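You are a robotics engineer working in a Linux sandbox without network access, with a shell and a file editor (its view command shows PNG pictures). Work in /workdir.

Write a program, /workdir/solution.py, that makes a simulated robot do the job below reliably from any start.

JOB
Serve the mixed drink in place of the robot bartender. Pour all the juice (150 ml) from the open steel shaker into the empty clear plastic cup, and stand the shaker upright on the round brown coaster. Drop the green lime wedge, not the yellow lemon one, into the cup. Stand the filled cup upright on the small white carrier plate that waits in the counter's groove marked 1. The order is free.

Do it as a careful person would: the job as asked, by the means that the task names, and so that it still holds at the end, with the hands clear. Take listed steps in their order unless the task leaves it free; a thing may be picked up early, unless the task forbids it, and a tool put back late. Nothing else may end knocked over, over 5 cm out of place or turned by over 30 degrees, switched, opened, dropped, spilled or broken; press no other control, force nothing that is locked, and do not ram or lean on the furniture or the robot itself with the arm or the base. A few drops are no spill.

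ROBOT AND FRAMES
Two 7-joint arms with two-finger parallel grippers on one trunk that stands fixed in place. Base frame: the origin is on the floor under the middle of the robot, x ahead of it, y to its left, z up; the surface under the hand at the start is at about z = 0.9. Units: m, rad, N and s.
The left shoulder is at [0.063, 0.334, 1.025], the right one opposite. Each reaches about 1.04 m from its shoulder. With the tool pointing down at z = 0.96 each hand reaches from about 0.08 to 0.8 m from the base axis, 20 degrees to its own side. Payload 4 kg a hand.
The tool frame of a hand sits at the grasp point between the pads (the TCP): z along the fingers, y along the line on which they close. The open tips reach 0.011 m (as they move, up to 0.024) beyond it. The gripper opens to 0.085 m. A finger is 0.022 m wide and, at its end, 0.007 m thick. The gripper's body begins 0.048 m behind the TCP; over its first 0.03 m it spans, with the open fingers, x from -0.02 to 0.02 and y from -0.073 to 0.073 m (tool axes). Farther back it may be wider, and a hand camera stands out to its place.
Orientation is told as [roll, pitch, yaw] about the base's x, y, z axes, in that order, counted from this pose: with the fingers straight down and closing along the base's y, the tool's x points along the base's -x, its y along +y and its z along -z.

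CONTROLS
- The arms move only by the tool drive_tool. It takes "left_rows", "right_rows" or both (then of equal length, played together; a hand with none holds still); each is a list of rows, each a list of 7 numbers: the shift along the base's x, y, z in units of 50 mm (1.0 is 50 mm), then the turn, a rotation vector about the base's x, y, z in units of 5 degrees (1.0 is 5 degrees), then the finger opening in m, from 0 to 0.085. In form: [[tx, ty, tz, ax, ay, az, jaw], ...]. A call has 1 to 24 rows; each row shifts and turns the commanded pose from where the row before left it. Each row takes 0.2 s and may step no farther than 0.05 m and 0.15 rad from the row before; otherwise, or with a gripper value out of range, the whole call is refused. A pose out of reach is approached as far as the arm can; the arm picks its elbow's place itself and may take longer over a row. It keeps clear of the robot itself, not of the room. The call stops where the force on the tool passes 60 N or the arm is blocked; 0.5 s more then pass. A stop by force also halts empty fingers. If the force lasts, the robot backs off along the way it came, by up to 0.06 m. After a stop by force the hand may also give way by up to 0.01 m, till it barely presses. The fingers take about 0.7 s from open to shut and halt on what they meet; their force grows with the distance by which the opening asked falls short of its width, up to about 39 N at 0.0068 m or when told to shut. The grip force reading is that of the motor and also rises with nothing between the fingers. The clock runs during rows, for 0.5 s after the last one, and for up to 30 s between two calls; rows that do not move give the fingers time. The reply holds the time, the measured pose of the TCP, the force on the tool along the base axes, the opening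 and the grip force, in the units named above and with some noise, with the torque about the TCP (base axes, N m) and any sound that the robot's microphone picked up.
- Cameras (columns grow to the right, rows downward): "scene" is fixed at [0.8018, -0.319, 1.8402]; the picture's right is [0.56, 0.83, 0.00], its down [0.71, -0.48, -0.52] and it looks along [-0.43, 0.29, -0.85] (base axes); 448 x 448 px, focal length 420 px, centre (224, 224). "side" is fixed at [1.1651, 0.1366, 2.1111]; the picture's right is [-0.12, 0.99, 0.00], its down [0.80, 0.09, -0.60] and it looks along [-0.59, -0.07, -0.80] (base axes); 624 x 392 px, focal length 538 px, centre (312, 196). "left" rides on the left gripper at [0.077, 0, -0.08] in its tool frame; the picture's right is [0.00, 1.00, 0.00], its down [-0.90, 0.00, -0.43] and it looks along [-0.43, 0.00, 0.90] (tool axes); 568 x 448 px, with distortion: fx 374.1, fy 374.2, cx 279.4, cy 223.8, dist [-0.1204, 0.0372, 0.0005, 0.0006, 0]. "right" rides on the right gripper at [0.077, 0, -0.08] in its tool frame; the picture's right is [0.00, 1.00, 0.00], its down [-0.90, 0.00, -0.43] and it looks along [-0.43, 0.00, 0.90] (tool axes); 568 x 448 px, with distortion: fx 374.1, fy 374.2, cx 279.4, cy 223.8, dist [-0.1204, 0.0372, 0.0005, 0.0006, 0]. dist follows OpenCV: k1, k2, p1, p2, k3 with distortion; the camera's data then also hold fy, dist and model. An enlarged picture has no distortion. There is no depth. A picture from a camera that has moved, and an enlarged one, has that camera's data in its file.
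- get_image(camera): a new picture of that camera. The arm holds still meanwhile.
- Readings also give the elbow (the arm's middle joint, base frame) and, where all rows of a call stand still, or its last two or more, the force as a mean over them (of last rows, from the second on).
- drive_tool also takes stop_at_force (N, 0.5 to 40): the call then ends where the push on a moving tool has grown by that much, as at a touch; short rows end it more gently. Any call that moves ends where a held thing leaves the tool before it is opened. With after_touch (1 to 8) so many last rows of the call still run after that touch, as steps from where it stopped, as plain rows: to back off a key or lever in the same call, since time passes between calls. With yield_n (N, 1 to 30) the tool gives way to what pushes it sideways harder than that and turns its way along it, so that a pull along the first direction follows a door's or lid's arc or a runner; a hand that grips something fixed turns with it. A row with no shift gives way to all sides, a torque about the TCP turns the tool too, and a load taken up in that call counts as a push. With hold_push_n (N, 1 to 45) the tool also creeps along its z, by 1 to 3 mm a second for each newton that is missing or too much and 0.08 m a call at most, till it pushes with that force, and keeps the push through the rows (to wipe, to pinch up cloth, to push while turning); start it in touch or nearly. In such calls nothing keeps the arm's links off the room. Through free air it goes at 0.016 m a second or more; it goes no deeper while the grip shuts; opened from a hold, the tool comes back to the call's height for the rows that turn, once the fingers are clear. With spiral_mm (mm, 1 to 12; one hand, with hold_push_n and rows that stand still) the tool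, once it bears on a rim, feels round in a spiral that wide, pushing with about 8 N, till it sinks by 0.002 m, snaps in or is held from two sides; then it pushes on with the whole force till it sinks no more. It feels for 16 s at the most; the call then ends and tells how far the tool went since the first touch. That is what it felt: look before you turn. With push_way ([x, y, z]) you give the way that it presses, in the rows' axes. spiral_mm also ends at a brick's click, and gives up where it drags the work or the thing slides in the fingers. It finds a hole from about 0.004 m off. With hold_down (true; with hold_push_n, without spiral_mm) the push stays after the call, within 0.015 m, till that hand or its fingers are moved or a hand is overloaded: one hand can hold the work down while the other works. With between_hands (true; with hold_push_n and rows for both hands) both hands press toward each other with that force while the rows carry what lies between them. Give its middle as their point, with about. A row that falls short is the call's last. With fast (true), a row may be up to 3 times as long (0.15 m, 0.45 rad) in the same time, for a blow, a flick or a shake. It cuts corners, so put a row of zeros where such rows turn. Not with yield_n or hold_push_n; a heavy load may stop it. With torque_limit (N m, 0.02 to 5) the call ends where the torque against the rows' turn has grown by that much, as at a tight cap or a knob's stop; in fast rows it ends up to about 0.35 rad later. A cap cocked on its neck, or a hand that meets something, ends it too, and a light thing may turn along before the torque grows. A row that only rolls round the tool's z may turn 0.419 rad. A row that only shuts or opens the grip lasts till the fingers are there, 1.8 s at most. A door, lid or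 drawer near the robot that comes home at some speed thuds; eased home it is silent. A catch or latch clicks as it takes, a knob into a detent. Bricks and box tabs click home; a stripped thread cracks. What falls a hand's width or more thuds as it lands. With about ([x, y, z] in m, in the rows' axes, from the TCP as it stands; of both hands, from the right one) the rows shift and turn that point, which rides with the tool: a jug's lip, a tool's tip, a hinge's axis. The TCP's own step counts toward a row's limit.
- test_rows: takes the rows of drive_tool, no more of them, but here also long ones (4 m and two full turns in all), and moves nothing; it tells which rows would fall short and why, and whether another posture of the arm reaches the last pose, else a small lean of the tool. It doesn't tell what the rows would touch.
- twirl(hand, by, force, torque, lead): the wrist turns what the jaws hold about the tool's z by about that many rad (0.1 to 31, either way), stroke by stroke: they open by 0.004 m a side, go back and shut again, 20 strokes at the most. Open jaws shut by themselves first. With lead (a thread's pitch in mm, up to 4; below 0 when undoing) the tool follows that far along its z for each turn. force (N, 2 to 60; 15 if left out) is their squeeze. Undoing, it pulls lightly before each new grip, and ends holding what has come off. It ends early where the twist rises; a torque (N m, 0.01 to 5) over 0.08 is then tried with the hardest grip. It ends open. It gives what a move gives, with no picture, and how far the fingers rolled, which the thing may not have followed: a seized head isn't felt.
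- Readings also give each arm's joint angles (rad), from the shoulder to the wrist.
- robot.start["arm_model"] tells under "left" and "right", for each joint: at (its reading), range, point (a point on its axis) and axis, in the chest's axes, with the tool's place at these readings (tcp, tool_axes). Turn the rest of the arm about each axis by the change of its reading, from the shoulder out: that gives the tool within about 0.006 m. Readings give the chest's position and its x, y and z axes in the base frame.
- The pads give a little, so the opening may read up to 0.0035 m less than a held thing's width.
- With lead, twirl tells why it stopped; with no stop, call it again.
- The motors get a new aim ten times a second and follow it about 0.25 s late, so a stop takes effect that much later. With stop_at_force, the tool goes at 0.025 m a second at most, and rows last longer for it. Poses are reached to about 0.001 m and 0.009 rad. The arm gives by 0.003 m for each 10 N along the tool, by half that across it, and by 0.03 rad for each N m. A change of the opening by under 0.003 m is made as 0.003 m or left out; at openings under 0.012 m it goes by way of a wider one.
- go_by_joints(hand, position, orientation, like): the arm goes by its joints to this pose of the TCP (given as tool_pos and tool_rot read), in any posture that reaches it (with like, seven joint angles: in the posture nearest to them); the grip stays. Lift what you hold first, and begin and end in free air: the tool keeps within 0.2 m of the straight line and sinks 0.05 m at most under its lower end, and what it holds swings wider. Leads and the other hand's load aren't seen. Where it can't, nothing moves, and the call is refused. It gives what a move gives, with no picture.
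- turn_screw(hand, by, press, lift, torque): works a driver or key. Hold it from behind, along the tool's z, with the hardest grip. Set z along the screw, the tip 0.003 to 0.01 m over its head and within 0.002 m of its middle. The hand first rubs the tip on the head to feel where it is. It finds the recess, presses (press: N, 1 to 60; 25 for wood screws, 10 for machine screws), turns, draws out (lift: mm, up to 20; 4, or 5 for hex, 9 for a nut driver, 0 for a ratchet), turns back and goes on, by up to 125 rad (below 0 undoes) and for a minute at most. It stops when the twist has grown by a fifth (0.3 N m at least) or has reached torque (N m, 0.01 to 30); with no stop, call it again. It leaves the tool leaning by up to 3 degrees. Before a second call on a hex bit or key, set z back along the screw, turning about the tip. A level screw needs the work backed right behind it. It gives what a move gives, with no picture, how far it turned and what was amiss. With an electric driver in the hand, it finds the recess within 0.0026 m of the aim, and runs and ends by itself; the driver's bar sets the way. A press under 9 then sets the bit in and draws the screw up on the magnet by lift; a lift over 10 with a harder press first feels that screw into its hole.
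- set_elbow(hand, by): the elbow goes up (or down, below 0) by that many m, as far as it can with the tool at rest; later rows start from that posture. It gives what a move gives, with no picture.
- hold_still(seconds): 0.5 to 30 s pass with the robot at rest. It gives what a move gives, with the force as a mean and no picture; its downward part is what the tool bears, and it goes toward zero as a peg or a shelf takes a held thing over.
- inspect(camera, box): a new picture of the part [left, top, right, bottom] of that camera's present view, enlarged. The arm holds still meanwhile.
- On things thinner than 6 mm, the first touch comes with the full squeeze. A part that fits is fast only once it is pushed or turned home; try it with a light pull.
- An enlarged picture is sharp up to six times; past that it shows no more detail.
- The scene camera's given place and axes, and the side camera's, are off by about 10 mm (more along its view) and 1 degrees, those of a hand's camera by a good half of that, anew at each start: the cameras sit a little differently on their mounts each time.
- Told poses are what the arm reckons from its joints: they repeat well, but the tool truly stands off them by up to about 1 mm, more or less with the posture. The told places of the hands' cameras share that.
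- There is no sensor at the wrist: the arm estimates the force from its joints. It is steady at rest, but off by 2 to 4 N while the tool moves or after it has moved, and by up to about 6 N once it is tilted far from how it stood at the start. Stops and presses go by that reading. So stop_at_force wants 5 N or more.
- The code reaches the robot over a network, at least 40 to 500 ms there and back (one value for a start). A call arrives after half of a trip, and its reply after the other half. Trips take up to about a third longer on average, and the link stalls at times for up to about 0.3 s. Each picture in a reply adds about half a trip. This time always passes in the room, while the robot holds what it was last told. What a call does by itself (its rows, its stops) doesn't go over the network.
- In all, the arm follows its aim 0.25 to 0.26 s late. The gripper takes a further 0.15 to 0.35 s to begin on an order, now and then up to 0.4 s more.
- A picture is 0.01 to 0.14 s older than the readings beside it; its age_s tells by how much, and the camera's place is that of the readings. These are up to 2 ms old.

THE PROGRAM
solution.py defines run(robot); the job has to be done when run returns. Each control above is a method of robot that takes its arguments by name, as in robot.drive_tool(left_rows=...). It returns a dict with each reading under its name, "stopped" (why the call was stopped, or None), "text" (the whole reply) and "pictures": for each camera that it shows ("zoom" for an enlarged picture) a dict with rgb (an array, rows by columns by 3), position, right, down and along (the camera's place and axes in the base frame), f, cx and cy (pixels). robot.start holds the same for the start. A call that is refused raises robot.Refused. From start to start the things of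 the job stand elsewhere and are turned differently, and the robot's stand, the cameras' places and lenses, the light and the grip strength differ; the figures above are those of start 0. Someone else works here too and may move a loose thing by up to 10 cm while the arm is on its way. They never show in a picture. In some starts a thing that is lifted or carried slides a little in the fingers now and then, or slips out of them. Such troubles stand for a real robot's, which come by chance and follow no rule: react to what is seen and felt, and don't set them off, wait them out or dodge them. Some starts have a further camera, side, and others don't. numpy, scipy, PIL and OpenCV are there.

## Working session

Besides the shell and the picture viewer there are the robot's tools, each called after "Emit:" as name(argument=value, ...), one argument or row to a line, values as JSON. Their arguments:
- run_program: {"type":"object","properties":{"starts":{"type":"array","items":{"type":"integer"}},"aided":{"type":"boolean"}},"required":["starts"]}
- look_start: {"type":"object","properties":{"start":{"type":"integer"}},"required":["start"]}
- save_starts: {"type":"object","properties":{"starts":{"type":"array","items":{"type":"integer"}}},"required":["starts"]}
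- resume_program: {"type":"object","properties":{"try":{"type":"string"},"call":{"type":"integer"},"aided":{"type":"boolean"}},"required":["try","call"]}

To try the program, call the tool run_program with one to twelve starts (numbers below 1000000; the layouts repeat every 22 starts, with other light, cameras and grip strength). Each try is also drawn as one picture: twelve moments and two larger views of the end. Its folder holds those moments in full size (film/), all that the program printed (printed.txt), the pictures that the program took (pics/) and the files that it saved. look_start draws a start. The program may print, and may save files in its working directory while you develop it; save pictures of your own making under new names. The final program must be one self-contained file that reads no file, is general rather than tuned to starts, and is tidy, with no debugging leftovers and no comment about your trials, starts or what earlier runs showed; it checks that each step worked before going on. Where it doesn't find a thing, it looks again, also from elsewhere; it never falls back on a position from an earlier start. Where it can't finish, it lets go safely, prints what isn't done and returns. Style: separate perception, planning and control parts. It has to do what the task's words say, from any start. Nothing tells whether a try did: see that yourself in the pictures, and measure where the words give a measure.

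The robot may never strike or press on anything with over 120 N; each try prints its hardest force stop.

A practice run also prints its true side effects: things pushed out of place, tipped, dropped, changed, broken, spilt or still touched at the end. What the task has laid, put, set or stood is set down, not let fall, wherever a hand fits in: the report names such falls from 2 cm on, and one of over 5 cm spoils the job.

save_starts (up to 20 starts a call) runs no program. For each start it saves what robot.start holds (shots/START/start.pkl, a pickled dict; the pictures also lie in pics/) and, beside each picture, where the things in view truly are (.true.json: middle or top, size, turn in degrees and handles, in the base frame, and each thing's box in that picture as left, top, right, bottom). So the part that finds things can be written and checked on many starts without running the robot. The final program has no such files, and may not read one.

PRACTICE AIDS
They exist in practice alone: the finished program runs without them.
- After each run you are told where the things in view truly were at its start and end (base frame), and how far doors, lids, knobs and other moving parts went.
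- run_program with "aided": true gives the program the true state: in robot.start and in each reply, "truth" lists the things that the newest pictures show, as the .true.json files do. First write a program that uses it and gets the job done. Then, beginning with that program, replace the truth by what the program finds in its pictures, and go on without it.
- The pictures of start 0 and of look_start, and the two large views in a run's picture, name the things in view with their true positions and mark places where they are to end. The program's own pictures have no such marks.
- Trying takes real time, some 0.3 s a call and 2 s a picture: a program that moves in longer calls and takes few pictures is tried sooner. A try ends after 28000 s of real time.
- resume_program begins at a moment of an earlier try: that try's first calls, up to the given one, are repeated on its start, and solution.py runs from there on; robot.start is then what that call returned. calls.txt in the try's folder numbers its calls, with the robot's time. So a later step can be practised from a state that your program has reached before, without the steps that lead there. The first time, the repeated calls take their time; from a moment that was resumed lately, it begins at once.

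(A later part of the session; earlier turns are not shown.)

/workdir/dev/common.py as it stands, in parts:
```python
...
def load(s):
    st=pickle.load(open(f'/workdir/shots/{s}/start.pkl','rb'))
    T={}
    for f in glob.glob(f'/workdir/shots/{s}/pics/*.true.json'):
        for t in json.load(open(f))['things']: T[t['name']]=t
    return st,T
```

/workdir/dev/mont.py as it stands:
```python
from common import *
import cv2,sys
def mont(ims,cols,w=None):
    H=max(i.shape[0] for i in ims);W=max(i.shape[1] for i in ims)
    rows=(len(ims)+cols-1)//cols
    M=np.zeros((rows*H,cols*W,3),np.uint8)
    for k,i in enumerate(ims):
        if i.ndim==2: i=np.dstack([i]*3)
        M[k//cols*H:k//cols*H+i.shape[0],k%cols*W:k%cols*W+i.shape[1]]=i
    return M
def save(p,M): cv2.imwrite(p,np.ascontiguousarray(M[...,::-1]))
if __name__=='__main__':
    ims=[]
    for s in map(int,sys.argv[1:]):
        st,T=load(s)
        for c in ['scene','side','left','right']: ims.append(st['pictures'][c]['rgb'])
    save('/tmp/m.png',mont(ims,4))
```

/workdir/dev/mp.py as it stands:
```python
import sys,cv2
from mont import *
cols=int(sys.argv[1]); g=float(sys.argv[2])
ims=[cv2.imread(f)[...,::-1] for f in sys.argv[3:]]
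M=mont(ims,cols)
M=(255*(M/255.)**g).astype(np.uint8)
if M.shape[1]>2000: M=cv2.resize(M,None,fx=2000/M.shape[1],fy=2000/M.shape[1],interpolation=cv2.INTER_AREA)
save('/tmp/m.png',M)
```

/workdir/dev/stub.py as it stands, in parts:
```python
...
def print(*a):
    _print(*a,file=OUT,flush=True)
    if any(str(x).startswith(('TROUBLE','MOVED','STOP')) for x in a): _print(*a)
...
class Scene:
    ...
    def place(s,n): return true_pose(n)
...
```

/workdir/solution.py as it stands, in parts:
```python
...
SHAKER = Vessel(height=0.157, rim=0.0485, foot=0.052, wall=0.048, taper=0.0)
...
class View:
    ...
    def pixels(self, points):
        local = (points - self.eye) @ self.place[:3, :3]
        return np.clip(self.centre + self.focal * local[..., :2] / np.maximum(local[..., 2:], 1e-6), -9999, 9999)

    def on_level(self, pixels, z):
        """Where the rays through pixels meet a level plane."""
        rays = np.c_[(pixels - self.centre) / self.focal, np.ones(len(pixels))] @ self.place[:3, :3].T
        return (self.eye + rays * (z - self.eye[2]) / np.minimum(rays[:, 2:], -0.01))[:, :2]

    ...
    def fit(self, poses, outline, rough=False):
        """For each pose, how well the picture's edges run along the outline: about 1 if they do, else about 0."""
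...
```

```bash
cd /workdir/dev; cat > fill.py <<'EOF'
import sys,glob,json,os
import numpy as np, cv2
from scipy.optimize import least_squares
ns={}; exec(open('/workdir/solution.py').read(),ns)
View,CUP,ring,shift,grid,span=[ns[k] for k in 'View CUP ring shift grid span'.split()]
END={330:(.461,-.318),331:(.462,-.27),332:(.511,-.271),333:(.511,-.268),334:(.41,-.319),335:(.461,-.269),336:(.513,-.37),337:(.462,-.318),338:(.41,-.32),339:(.461,-.27),340:(.46,-.321),341:(.512,-.32),
342:(.413,-.319),343:(.461,-.32),344:(.51,-.32),345:(.512,-.319),346:(.41,-.319),347:(.411,-.319),348:(.461,-.319),349:(.512,-.271),350:(.462,-.319),351:(.414,-.37)}
tiles=[]
for s,xy in END.items():
    d=glob.glob(f'/workdir/runs/03[45]_start{s}')[0]
    f=sorted(glob.glob(d+'/pics/*.png'))[-1]
    p=json.load(open(f[:-4]+'.json')); p['rgb']=cv2.imread(f)[...,::-1]
    v=View(p); z0=0.886
    poses=shift(np.r_[xy,z0]+grid(span(.012,.0005),span(.012,.0005),[0]))
    sc=v.fit(poses,ring(CUP.rim,CUP.height,90)); P=poses[sc.argmax()][:3,3]
    rgb=v.rgb; m=((rgb[...,2]<0.3*rgb[...,0])&(rgb[...,0]>50)).astype(np.uint8)
    m=cv2.morphologyEx(m,cv2.MORPH_OPEN,np.ones((7,7),np.uint8))
    c=max(cv2.findContours(m,cv2.RETR_EXTERNAL,cv2.CHAIN_APPROX_NONE)[0],key=cv2.contourArea)[:,0].astype(float)
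    r=least_squares(lambda q:np.linalg.norm(v.on_level(c,z0+q[0])-P[:2],axis=1)-q[1],[.05,.034],loss='soft_l1',f_scale=.0005)
    h,rad=r.x; rad+=.0008
    r0=rad-(CUP.rim-CUP.foot)/CUP.height*(h-.003)
    V=np.pi*(h-.003)*(r0*r0+r0*rad+rad*rad)/3*1e6
    el=np.degrees(np.arcsin(-v.place[2,2]))
    print(s,os.path.basename(f),f'elev {el:.0f} rimfit {sc.max():.2f} level {h*1e3:.1f} mm radius {rad*1e3:.1f} vol incl. lime {V:.0f} ml','printed:',repr(open(d+'/printed.txt').read()))
    u,w=v.pixels(P+[0,0,.05]).astype(int); tiles.append(cv2.getRectSubPix(np.clip(v.rgb,0,255).astype(np.uint8),(200,200),(float(u),float(w))))
while len(tiles)%8: tiles.append(tiles[0]*0)
M=np.vstack([np.hstack(tiles[i:i+8]) for i in range(0,len(tiles),8)])
cv2.imwrite('/tmp/fill.png',(255*(M[...,::-1]/255.)**.7).astype(np.uint8))
EOF
python3 fill.py; for s in 343 346 347; do echo "== $s"; ls ../runs/035_start$s/pics/*.png | xargs -n1 basename | sed 's/.png//' | tr '\n' ' '; echo; done;  for s in 348 350 351; do echo "== $s"; ls ../runs/035_start$s/pics/*.png | xargs -n1 basename | sed 's/.png//' | head -22| tr '\n' ' '; echo; done; head -5 ../runs/035_start343/calls.txt | cut -c1-300
```

```text
330 168_right.png elev 71 rimfit 0.98 level 56.6 mm radius 34.1 vol incl. lime 153 ml printed: ''
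331 180_right.png elev 65 rimfit 0.82 level 60.7 mm radius 33.4 vol incl. lime 154 ml printed: ''
332 168_right.png elev 64 rimfit 1.14 level 55.5 mm radius 35.6 vol incl. lime 165 ml printed: ''
333 183_right.png elev 57 rimfit 1.14 level 63.8 mm radius 30.0 vol incl. lime 124 ml printed: ''
334 173_right.png elev 64 rimfit 1.08 level 56.5 mm radius 35.9 vol incl. lime 171 ml printed: ''
335 170_right.png elev 64 rimfit 0.92 level 57.1 mm radius 35.9 vol incl. lime 172 ml printed: ''
336 177_right.png elev 64 rimfit 0.92 level 49.5 mm radius 36.6 vol incl. lime 160 ml printed: ''
== 343
000_left 000_right 000_scene 000_side 007_left 012_left 018_right 022_right 026_scene 027_side 033_left 036_left 043_left 047_left 052_left 056_left 060_left 063_left 067_left 070_left 074_left 080_right 083_right 087_scene 088_side 092_left 095_left 098_left 104_right 108_right 111_scene 112_side 115_left 120_left 125_left 129_left 135_left 138_left 142_right 147_left 149_left 152_left 156_left 159_left 162_left 166_scene 167_left 171_left 173_left 177_left 184_left 191_right 195_right 198_right 201_right 207_right 210_right 212_right 215_right 223_right 
== 346
000_left 000_right 000_scene 000_side 006_left 009_left 015_right 019_right 023_scene 024_side 028_left 032_left 038_left 042_left 047_left 051_left 055_left 058_left 063_left 069_left 075_left 080_left 083_left 092_left 095_left 099_left 103_left 108_left 114_left 118_left 121_right 126_left 128_left 132_left 135_left 139_left 141_left 146_scene 147_left 150_left 152_left 156_left 163_left 169_right 173_right 176_right 180_right 185_right 189_right 191_right 194_right 202_right 
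== 347
000_left 000_right 000_scene 000_side 006_left 009_left 016_right 019_right 023_scene 024_side 028_right 033_right 040_right 053_left 057_left 063_right 066_right 070_scene 071_side 075_right 079_right 085_right 090_right 095_right 103_left 107_left 110_left 114_left 118_left 124_left 128_left 132_left 140_left 143_left 146_left 150_left 154_left 159_left 163_left 166_right 170_left 173_left 176_left 179_left 183_left 185_left 190_scene 191_left 195_left 197_left 200_left 208_left 213_right 217_right 220_right 223_right 228_right 232_right 234_right 237_right 244_right 
== 348
000_left 000_right 000_scene 000_side 007_left 012_left 018_right 022_right 026_scene 027_side 031_right 035_right 042_right 046_right 051_right 058_left 062_left 065_left 069_left 075_left 081_left 085_left 
== 350
000_left 000_right 000_scene 000_side 007_left 012_left 018_right 022_right 026_scene 027_side 031_left 035_left 038_left 045_left 049_left 054_left 058_left 062_left 065_left 070_left 076_left 082_left 
== 351
000_left 000_right 000_scene 000_side 007_left 012_left 018_right 022_right 026_scene 027_side 033_left 039_left 045_left 049_left 055_left 059_left 063_left 066_left 070_left 074_left 080_left 084_left 
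1 0.1 s test_rows
2 3.5 s drive_tool
3 6.9 s drive_tool
4 7.3 s test_rows
5 8.9 s drive_toolTraceback (most recent call last):
  File "/workdir/dev/fill.py", line 18, in <module>
    c=max(cv2.findContours(m,cv2.RETR_EXTERNAL,cv2.CHAIN_APPROX_NONE)[0],key=cv2.contourArea)[:,0].astype(float)
      ~~~^^^^^^^^^^^^^^^^^^^^^^^^^^^^^^^^^^^^^^^^^^^^^^^^^^^^^^^^^^^^^^^^^^^^^^^^^^^^^^^^^^^^
ValueError: max() iterable argument is empty
```

View /tmp/fill.png

```text
The path /tmp/fill.png does not exist. Please provide a valid path.
```

```bash
cd /workdir/dev; python3 - <<'EOF'
t=open('fill.py').read()
t=t.replace("rgb=v.rgb; m=((rgb[...,2]<0.3*rgb[...,0])&(rgb[...,0]>50)).astype(np.uint8)",
"rgb=v.rgb; q=(rgb[...,2]+1)/(rgb[...,0]+1); u,w=v.pixels(P+[0,0,.055]).astype(int); qj=np.median(q[w-12:w+12,u-12:u+12]); qc=np.median(q); near=np.zeros(q.shape,np.uint8); cv2.circle(near,(int(u),int(w)),75,1,-1); m=((q<qj+.3*(qc-qj))&(near>0)).astype(np.uint8)")
t=t.replace("    u,w=v.pixels(P+[0,0,.05]).astype(int); tiles","    for pt in v.pixels(P+np.r_[ring(rad,h,24)[:,0],ring(CUP.rim,CUP.height,24)[:,0]]): cv2.circle(v.rgb,tuple(int(round(a)) for a in pt),1,(0,255,255),-1)\n    u,w=v.pixels(P+[0,0,.05]).astype(int); tiles")
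t=t.replace("rad+=.0008","rad+=.0005")
open('fill.py','w').write(t)
EOF
python3 fill.py; R=../runs/035_start; python3 mp.py 4 0.7 ../runs/034_start341/pics/054_left.png ${R}348/pics/058_left.png ${R}350/pics/058_left.png ${R}351/pics/059_left.png
```

```text
330 168_right.png elev 71 rimfit 0.98 level 56.6 mm radius 33.6 vol incl. lime 148 ml printed: ''
331 180_right.png elev 65 rimfit 0.82 level 60.9 mm radius 32.8 vol incl. lime 148 ml printed: ''
332 168_right.png elev 64 rimfit 1.14 level 55.3 mm radius 35.0 vol incl. lime 159 ml printed: ''
333 183_right.png elev 57 rimfit 1.14 level 63.8 mm radius 29.5 vol incl. lime 119 ml printed: ''
334 173_right.png elev 64 rimfit 1.08 level 56.5 mm radius 35.4 vol incl. lime 165 ml printed: ''
335 170_right.png elev 64 rimfit 0.92 level 57.1 mm radius 35.4 vol incl. lime 167 ml printed: ''
336 177_right.png elev 64 rimfit 0.92 level 49.3 mm radius 36.1 vol incl. lime 155 ml printed: ''
337 170_right.png elev 57 rimfit 0.68 level 68.6 mm radius 30.3 vol incl. lime 134 ml printed: ''
338 180_right.png elev 57 rimfit 0.90 level 64.2 mm radius 28.6 vol incl. lime 111 ml printed: ''
339 170_right.png elev 64 rimfit 0.98 level 59.2 mm radius 32.8 vol incl. lime 145 ml printed: ''
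340 172_right.png elev 65 rimfit 0.91 level 72.5 mm radius 34.9 vol incl. lime 194 ml printed: ''
341 168_right.png elev 65 rimfit 0.95 level 63.0 mm radius 32.0 vol incl. lime 144 ml printed: ''
342 173_right.png elev 71 rimfit 1.02 level 63.1 mm radius 32.3 vol incl. lime 147 ml printed: ''
343 223_right.png elev 58 rimfit 1.00 level 63.1 mm radius 30.3 vol incl. lime 127 ml printed: ''
344 179_right.png elev 64 rimfit 0.76 level 69.7 mm radius 31.1 vol incl. lime 144 ml printed: ''
345 167_right.png elev 70 rimfit 1.07 level 62.8 mm radius 32.4 vol incl. lime 148 ml printed: ''
346 202_right.png elev 65 rimfit 1.04 level 58.5 mm radius 33.7 vol incl. lime 153 ml printed: ''
347 244_right.png elev 58 rimfit 1.07 level 64.3 mm radius 29.4 vol incl. lime 120 ml printed: ''
348 170_right.png elev 71 rimfit 1.08 level 63.1 mm radius 33.4 vol incl. lime 158 ml printed: ''
349 169_right.png elev 57 rimfit 1.07 level 64.2 mm radius 30.3 vol incl. lime 128 ml printed: ''
350 178_right.png elev 50 rimfit 0.61 level 63.8 mm radius 29.1 vol incl. lime 116 ml printed: ''
351 168_right.png elev 71 rimfit 0.82 level 56.7 mm radius 35.9 vol incl. lime 172 ml printed: ''
```

View /tmp/fill.png

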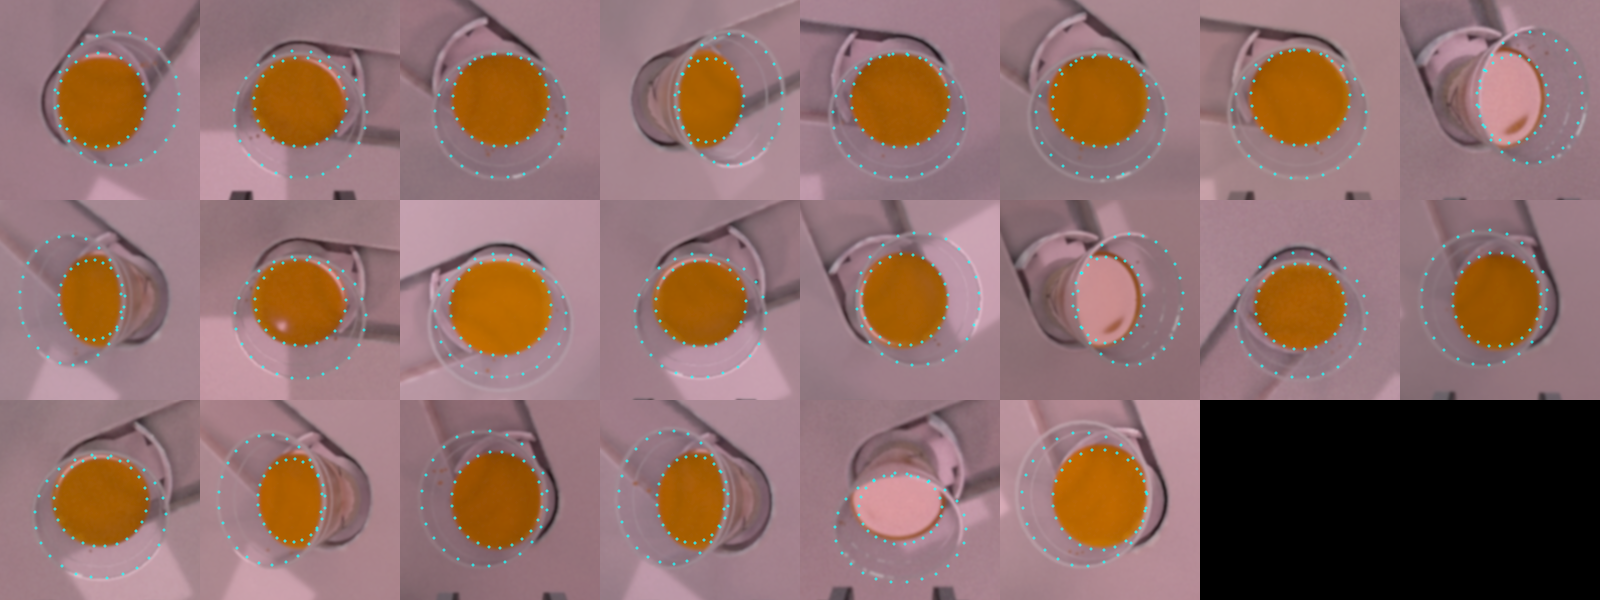

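View /tmp/m.png

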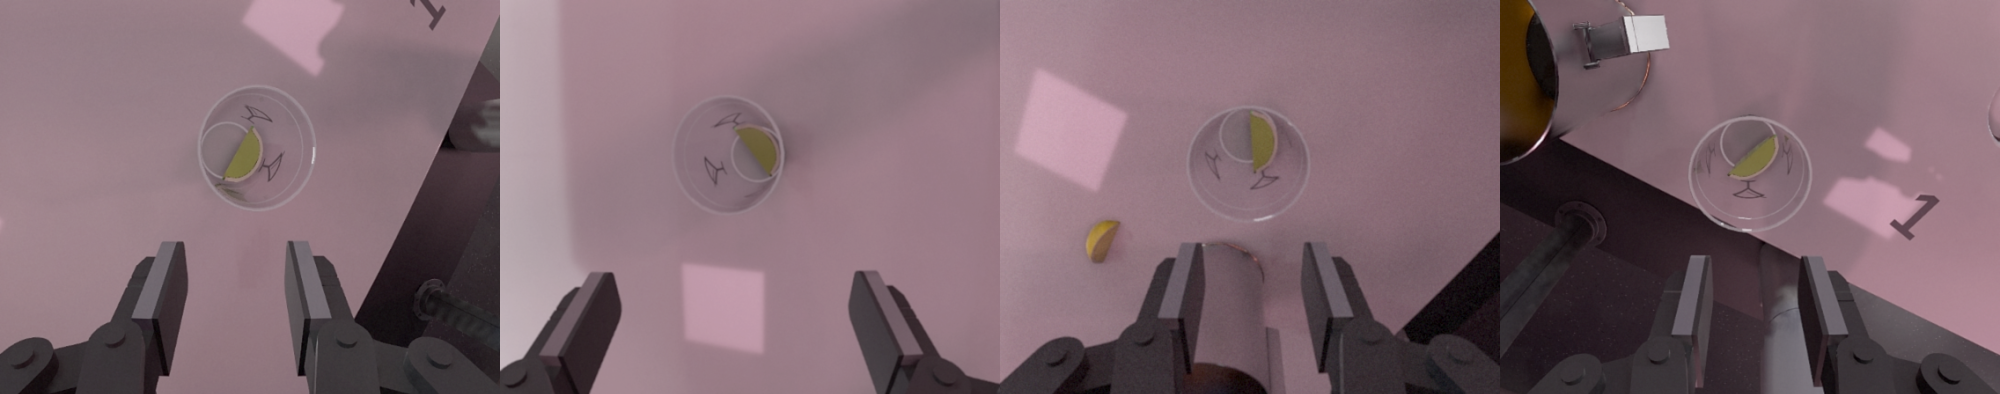

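```bash
cd /workdir/dev; python3 - <<'EOF'
t=open('fill.py').read()
t=t.replace("    r=least_squares(lambda q:np.linalg.norm(v.on_level(c,z0+q[0])-P[:2],axis=1)-q[1],[.05,.034],loss='soft_l1',f_scale=.0005)\n    h,rad=r.x; rad+=.0005",
"    c=c[np.linalg.norm(v.on_level(c,z0+CUP.height)-P[:2],axis=1)<.033]\n    R=lambda h:.0275+(CUP.rim-CUP.foot)/CUP.height*h\n    r=least_squares(lambda q:np.linalg.norm(v.on_level(c,z0+q[0])-P[:2],axis=1)+.0005-R(q[0]),[.05],loss='soft_l1',f_scale=.0005)\n    h=r.x[0]; rad=R(h)")
open('fill.py','w').write(t)
EOF
python3 fill.py | cut -d' ' -f1,3-16; R=../runs/035_start; python3 mp.py 5 0.7 $(for n in 052_left 063_left 080_right 108_right 115_left; do echo ${R}343/pics/$n.png; done) $(for n in 069_left 075_left 083_left 092_left 114_left; do echo ${R}346/pics/$n.png; done) $(for n in 023_scene 028_right 033_right 070_scene 075_right 118_left 124_left 132_left 140_left 159_left; do echo ${R}347/pics/$n.png; done)
```

```text
330 elev 71 rimfit 0.98 level 52.0 mm radius 35.4 vol incl. lime 155 ml
331 elev 65 rimfit 0.82 level 53.1 mm radius 35.6 vol incl. lime 159 ml
332 elev 64 rimfit 1.14 level 53.5 mm radius 35.6 vol incl. lime 161 ml
333 elev 57 rimfit 1.14 level 53.6 mm radius 35.7 vol incl. lime 162 ml
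334 elev 64 rimfit 1.08 level 54.9 mm radius 35.9 vol incl. lime 167 ml
335 elev 64 rimfit 0.92 level 55.5 mm radius 35.9 vol incl. lime 169 ml
336 elev 64 rimfit 0.92 level 51.3 mm radius 35.3 vol incl. lime 153 ml
337 elev 57 rimfit 0.68 level 58.9 mm radius 36.5 vol incl. lime 183 ml
338 elev 57 rimfit 0.90 level 52.9 mm radius 35.6 vol incl. lime 159 ml
339 elev 64 rimfit 0.98 level 52.5 mm radius 35.5 vol incl. lime 157 ml
340 elev 65 rimfit 0.91 level 65.8 mm radius 37.5 vol incl. lime 213 ml
341 elev 65 rimfit 0.95 level 52.9 mm radius 35.6 vol incl. lime 159 ml
342 elev 71 rimfit 1.02 level 53.7 mm radius 35.7 vol incl. lime 162 ml
343 elev 58 rimfit 1.00 level 54.2 mm radius 35.7 vol incl. lime 164 ml
344 elev 64 rimfit 0.76 level 56.0 mm radius 36.0 vol incl. lime 171 ml
345 elev 70 rimfit 1.07 level 54.5 mm radius 35.8 vol incl. lime 165 ml
346 elev 65 rimfit 1.04 level 53.1 mm radius 35.6 vol incl. lime 160 ml
347 elev 58 rimfit 1.07 level 54.2 mm radius 35.8 vol incl. lime 164 ml
348 elev 71 rimfit 1.08 level 55.8 mm radius 36.0 vol incl. lime 171 ml
349 elev 57 rimfit 1.07 level 55.0 mm radius 35.9 vol incl. lime 167 ml
350 elev 50 rimfit 0.61 level 52.6 mm radius 35.5 vol incl. lime 158 ml
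351 elev 71 rimfit 0.82 level 55.8 mm radius 36.0 vol incl. lime 170 ml
```

View /tmp/m.png

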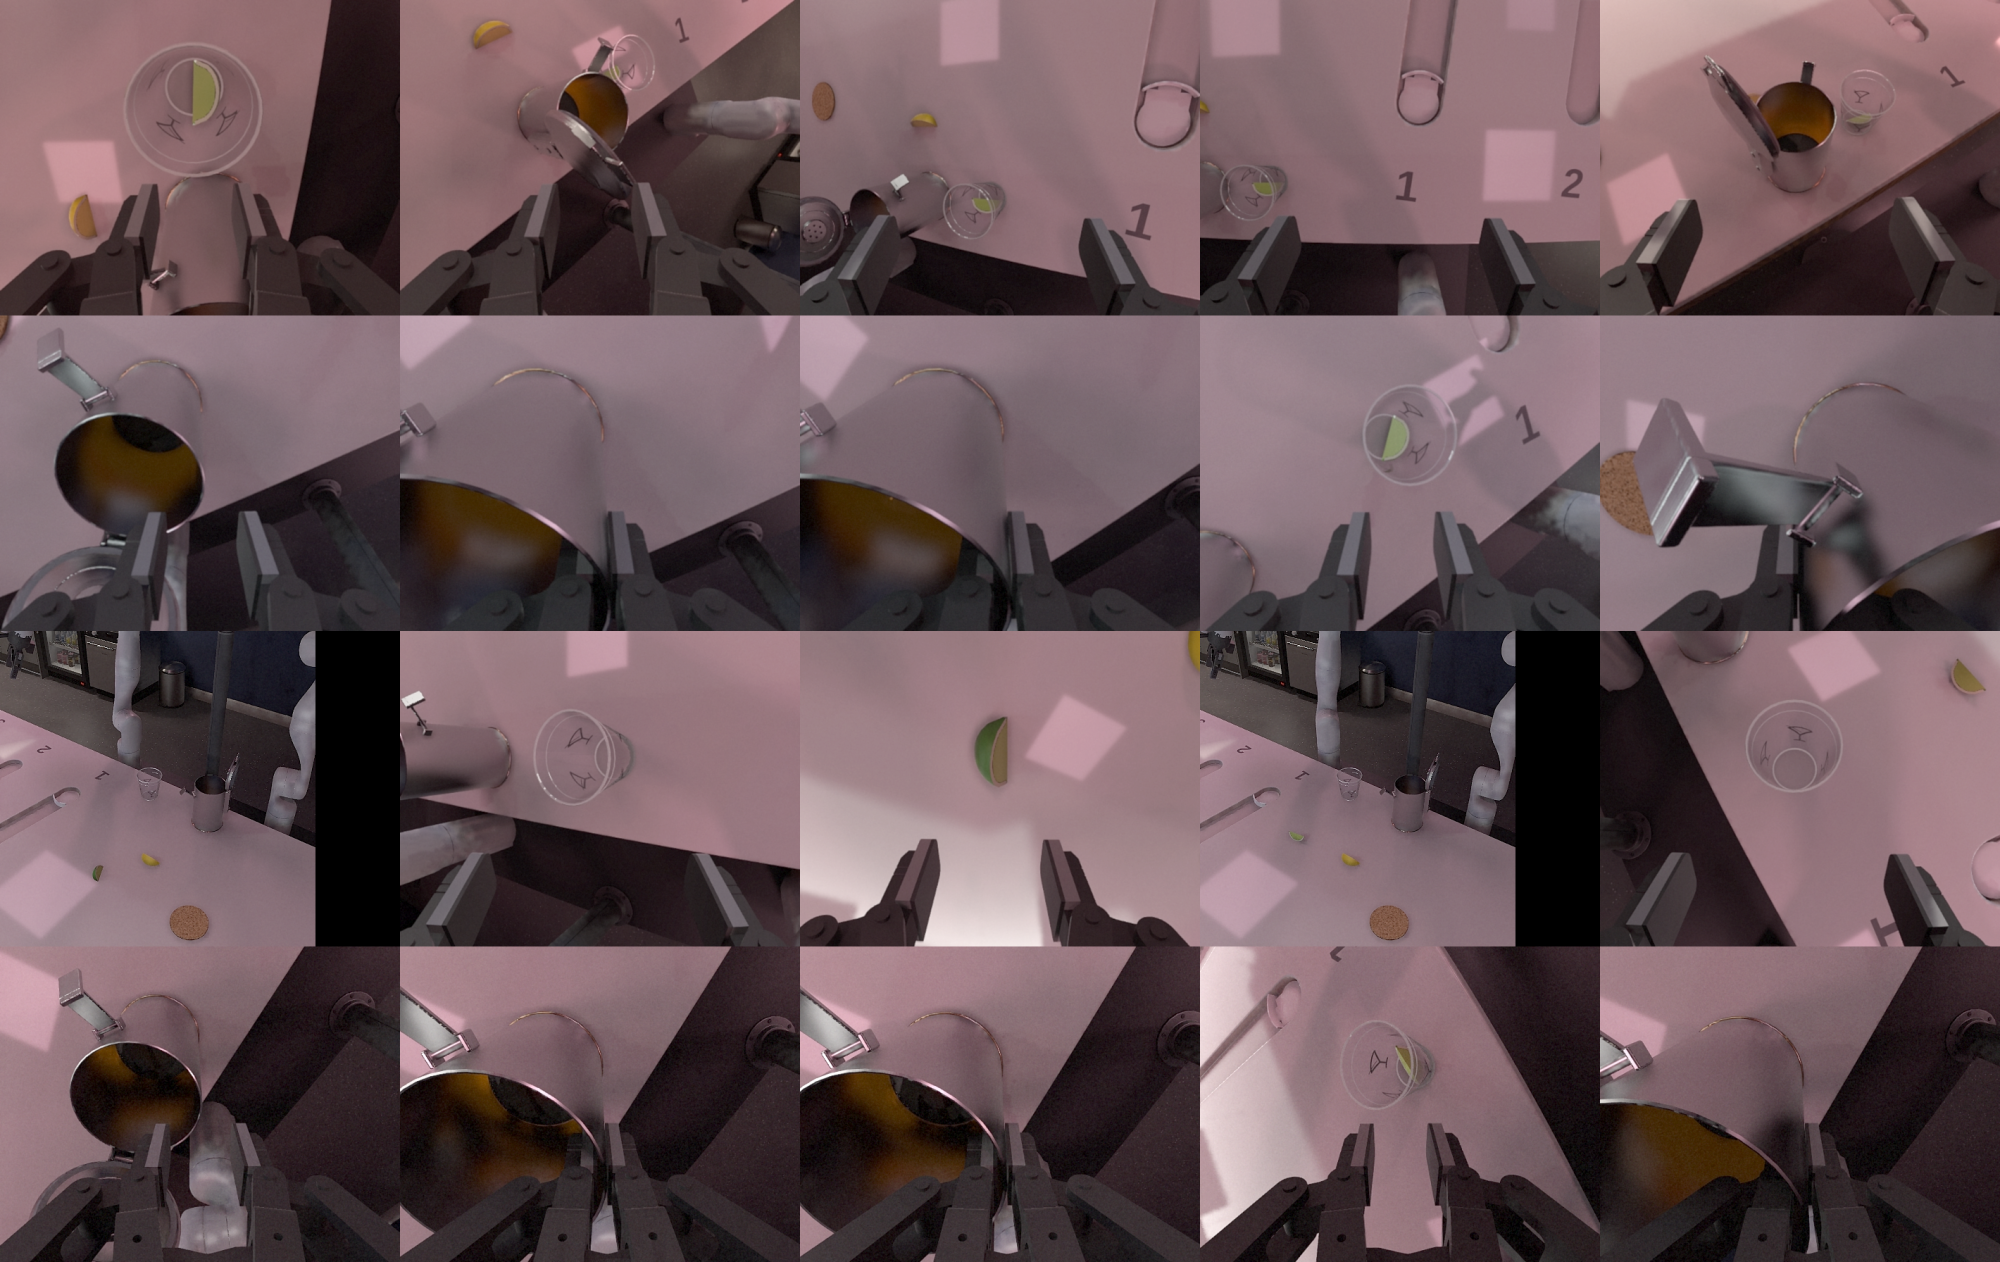

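```bash
cd /workdir/dev; R=../runs/035_start; sed -n 22,42p ${R}347/calls.txt | tr '\n' ';'; echo; sed -n 54,76p ${R}346/calls.txt | tr '\n' ';'; echo; ls ${R}347/film; cat > slid.py <<'EOF'
import json, numpy as np, cv2
from scipy.optimize import minimize
ns={}; exec(open('/workdir/solution.py').read(),ns)
View,SH,ring,shift,grid,span=[ns[k] for k in 'View SHAKER ring shift grid span'.split()]
print('LIFT',ns['LIFT'])
for s,names in ((346,['069_left','075_left','080_left','083_left']),(347,['118_left','124_left','128_left','132_left','159_left'])):
    for n in names:
        p=json.load(open(f'/workdir/runs/035_start{s}/pics/{n}.json')); print(s,n,p['position'],p['along'])
EOF
python3 slid.py; python3 mp.py 4 0.7 ${R}347/pics/033_right.png ${R}347/pics/040_right.png ${R}347/film/0[23]_*.png; cmp ../solution.py ${R}351/solution.py && echo same file
```

```text
22 39.7 s drive_tool;23 39.8 s get_image;24 41.1 s test_rows;25 45.1 s drive_tool;26 49.1 s drive_tool;27 49.1 s get_image;28 51.1 s drive_tool;29 55.4 s drive_tool;30 57.3 s drive_tool;31 59.3 s drive_tool;32 59.3 s get_image;33 59.8 s test_rows;34 62.1 s drive_tool;35 63.4 s drive_tool;36 66.0 s drive_tool;37 66.1 s test_rows;38 67.4 s drive_tool;39 67.7 s test_rows;40 71.8 s drive_tool;41 72.3 s test_rows;42 75.9 s drive_tool;
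54 113.3 s drive_tool;55 113.4 s get_image;56 115.9 s drive_tool;57 120.3 s drive_tool;58 121.8 s drive_tool;59 123.9 s drive_tool;60 124.0 s get_image;61 124.7 s test_rows;62 126.5 s drive_tool;63 127.9 s drive_tool;64 128.0 s get_image;65 130.0 s drive_tool;66 132.7 s drive_tool;67 132.8 s get_image;68 134.4 s drive_tool;69 137.0 s drive_tool;70 137.2 s test_rows;71 138.8 s drive_tool;72 151.2 s test_rows;73 153.3 s drive_tool;74 153.4 s get_image;75 154.3 s test_rows;76 157.1 s drive_tool;
00_0s.png
01_27s.png
02_45s.png
03_72s.png
04_91s.png
05_110s.png
06_148s.png
07_184s.png
08_251s.png
09_317s.png
10_357s.png
11_420s.png
LIFT 0.045
346 069_left [0.3985, 0.0646, 1.2037] [-0.4834, 0.2667, -0.8338]
346 075_left [0.3718, 0.0787, 1.1407] [-0.3783, 0.2082, -0.902]
346 080_left [0.3592, 0.0611, 1.1491] [-0.3453, 0.3406, -0.8745]
346 083_left [0.3595, 0.061, 1.1142] [-0.3457, 0.3408, -0.8743]
347 118_left [0.2586, 0.0346, 1.2011] [-0.2618, 0.4846, -0.8346]
347 124_left [0.2447, 0.0603, 1.1382] [-0.2073, 0.3748, -0.9037]
347 128_left [0.2392, 0.0579, 1.1547] [-0.1831, 0.393, -0.9011]
347 132_left [0.239, 0.0573, 1.1192] [-0.1824, 0.3957, -0.9]
347 159_left [0.2405, 0.0589, 1.1395] [-0.1907, 0.3804, -0.905]
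same file
```

View /tmp/m.png

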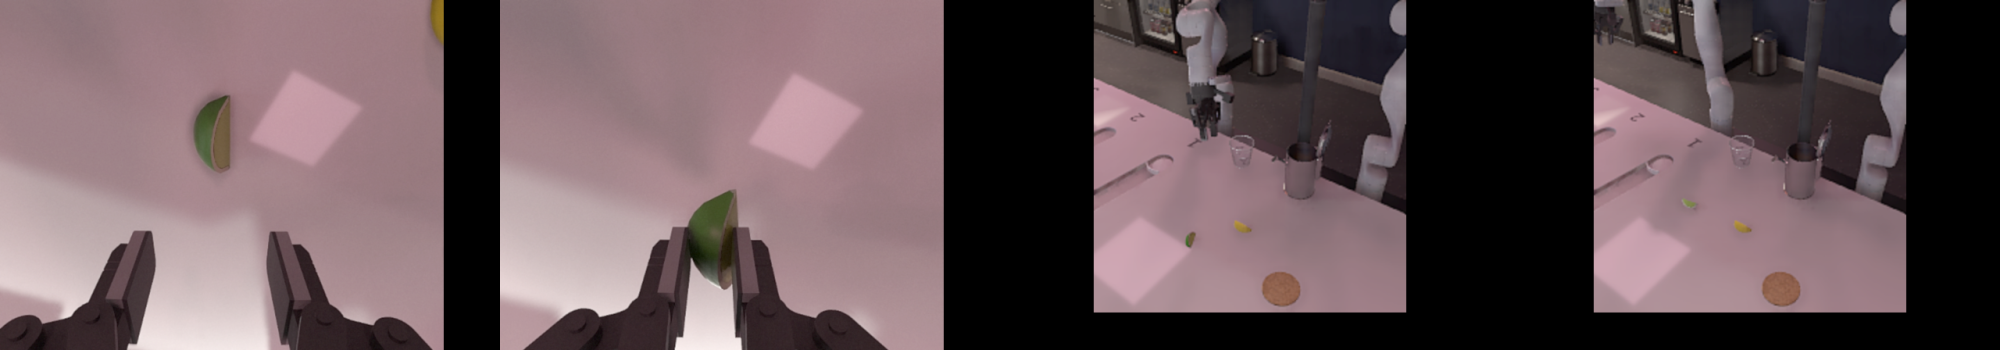

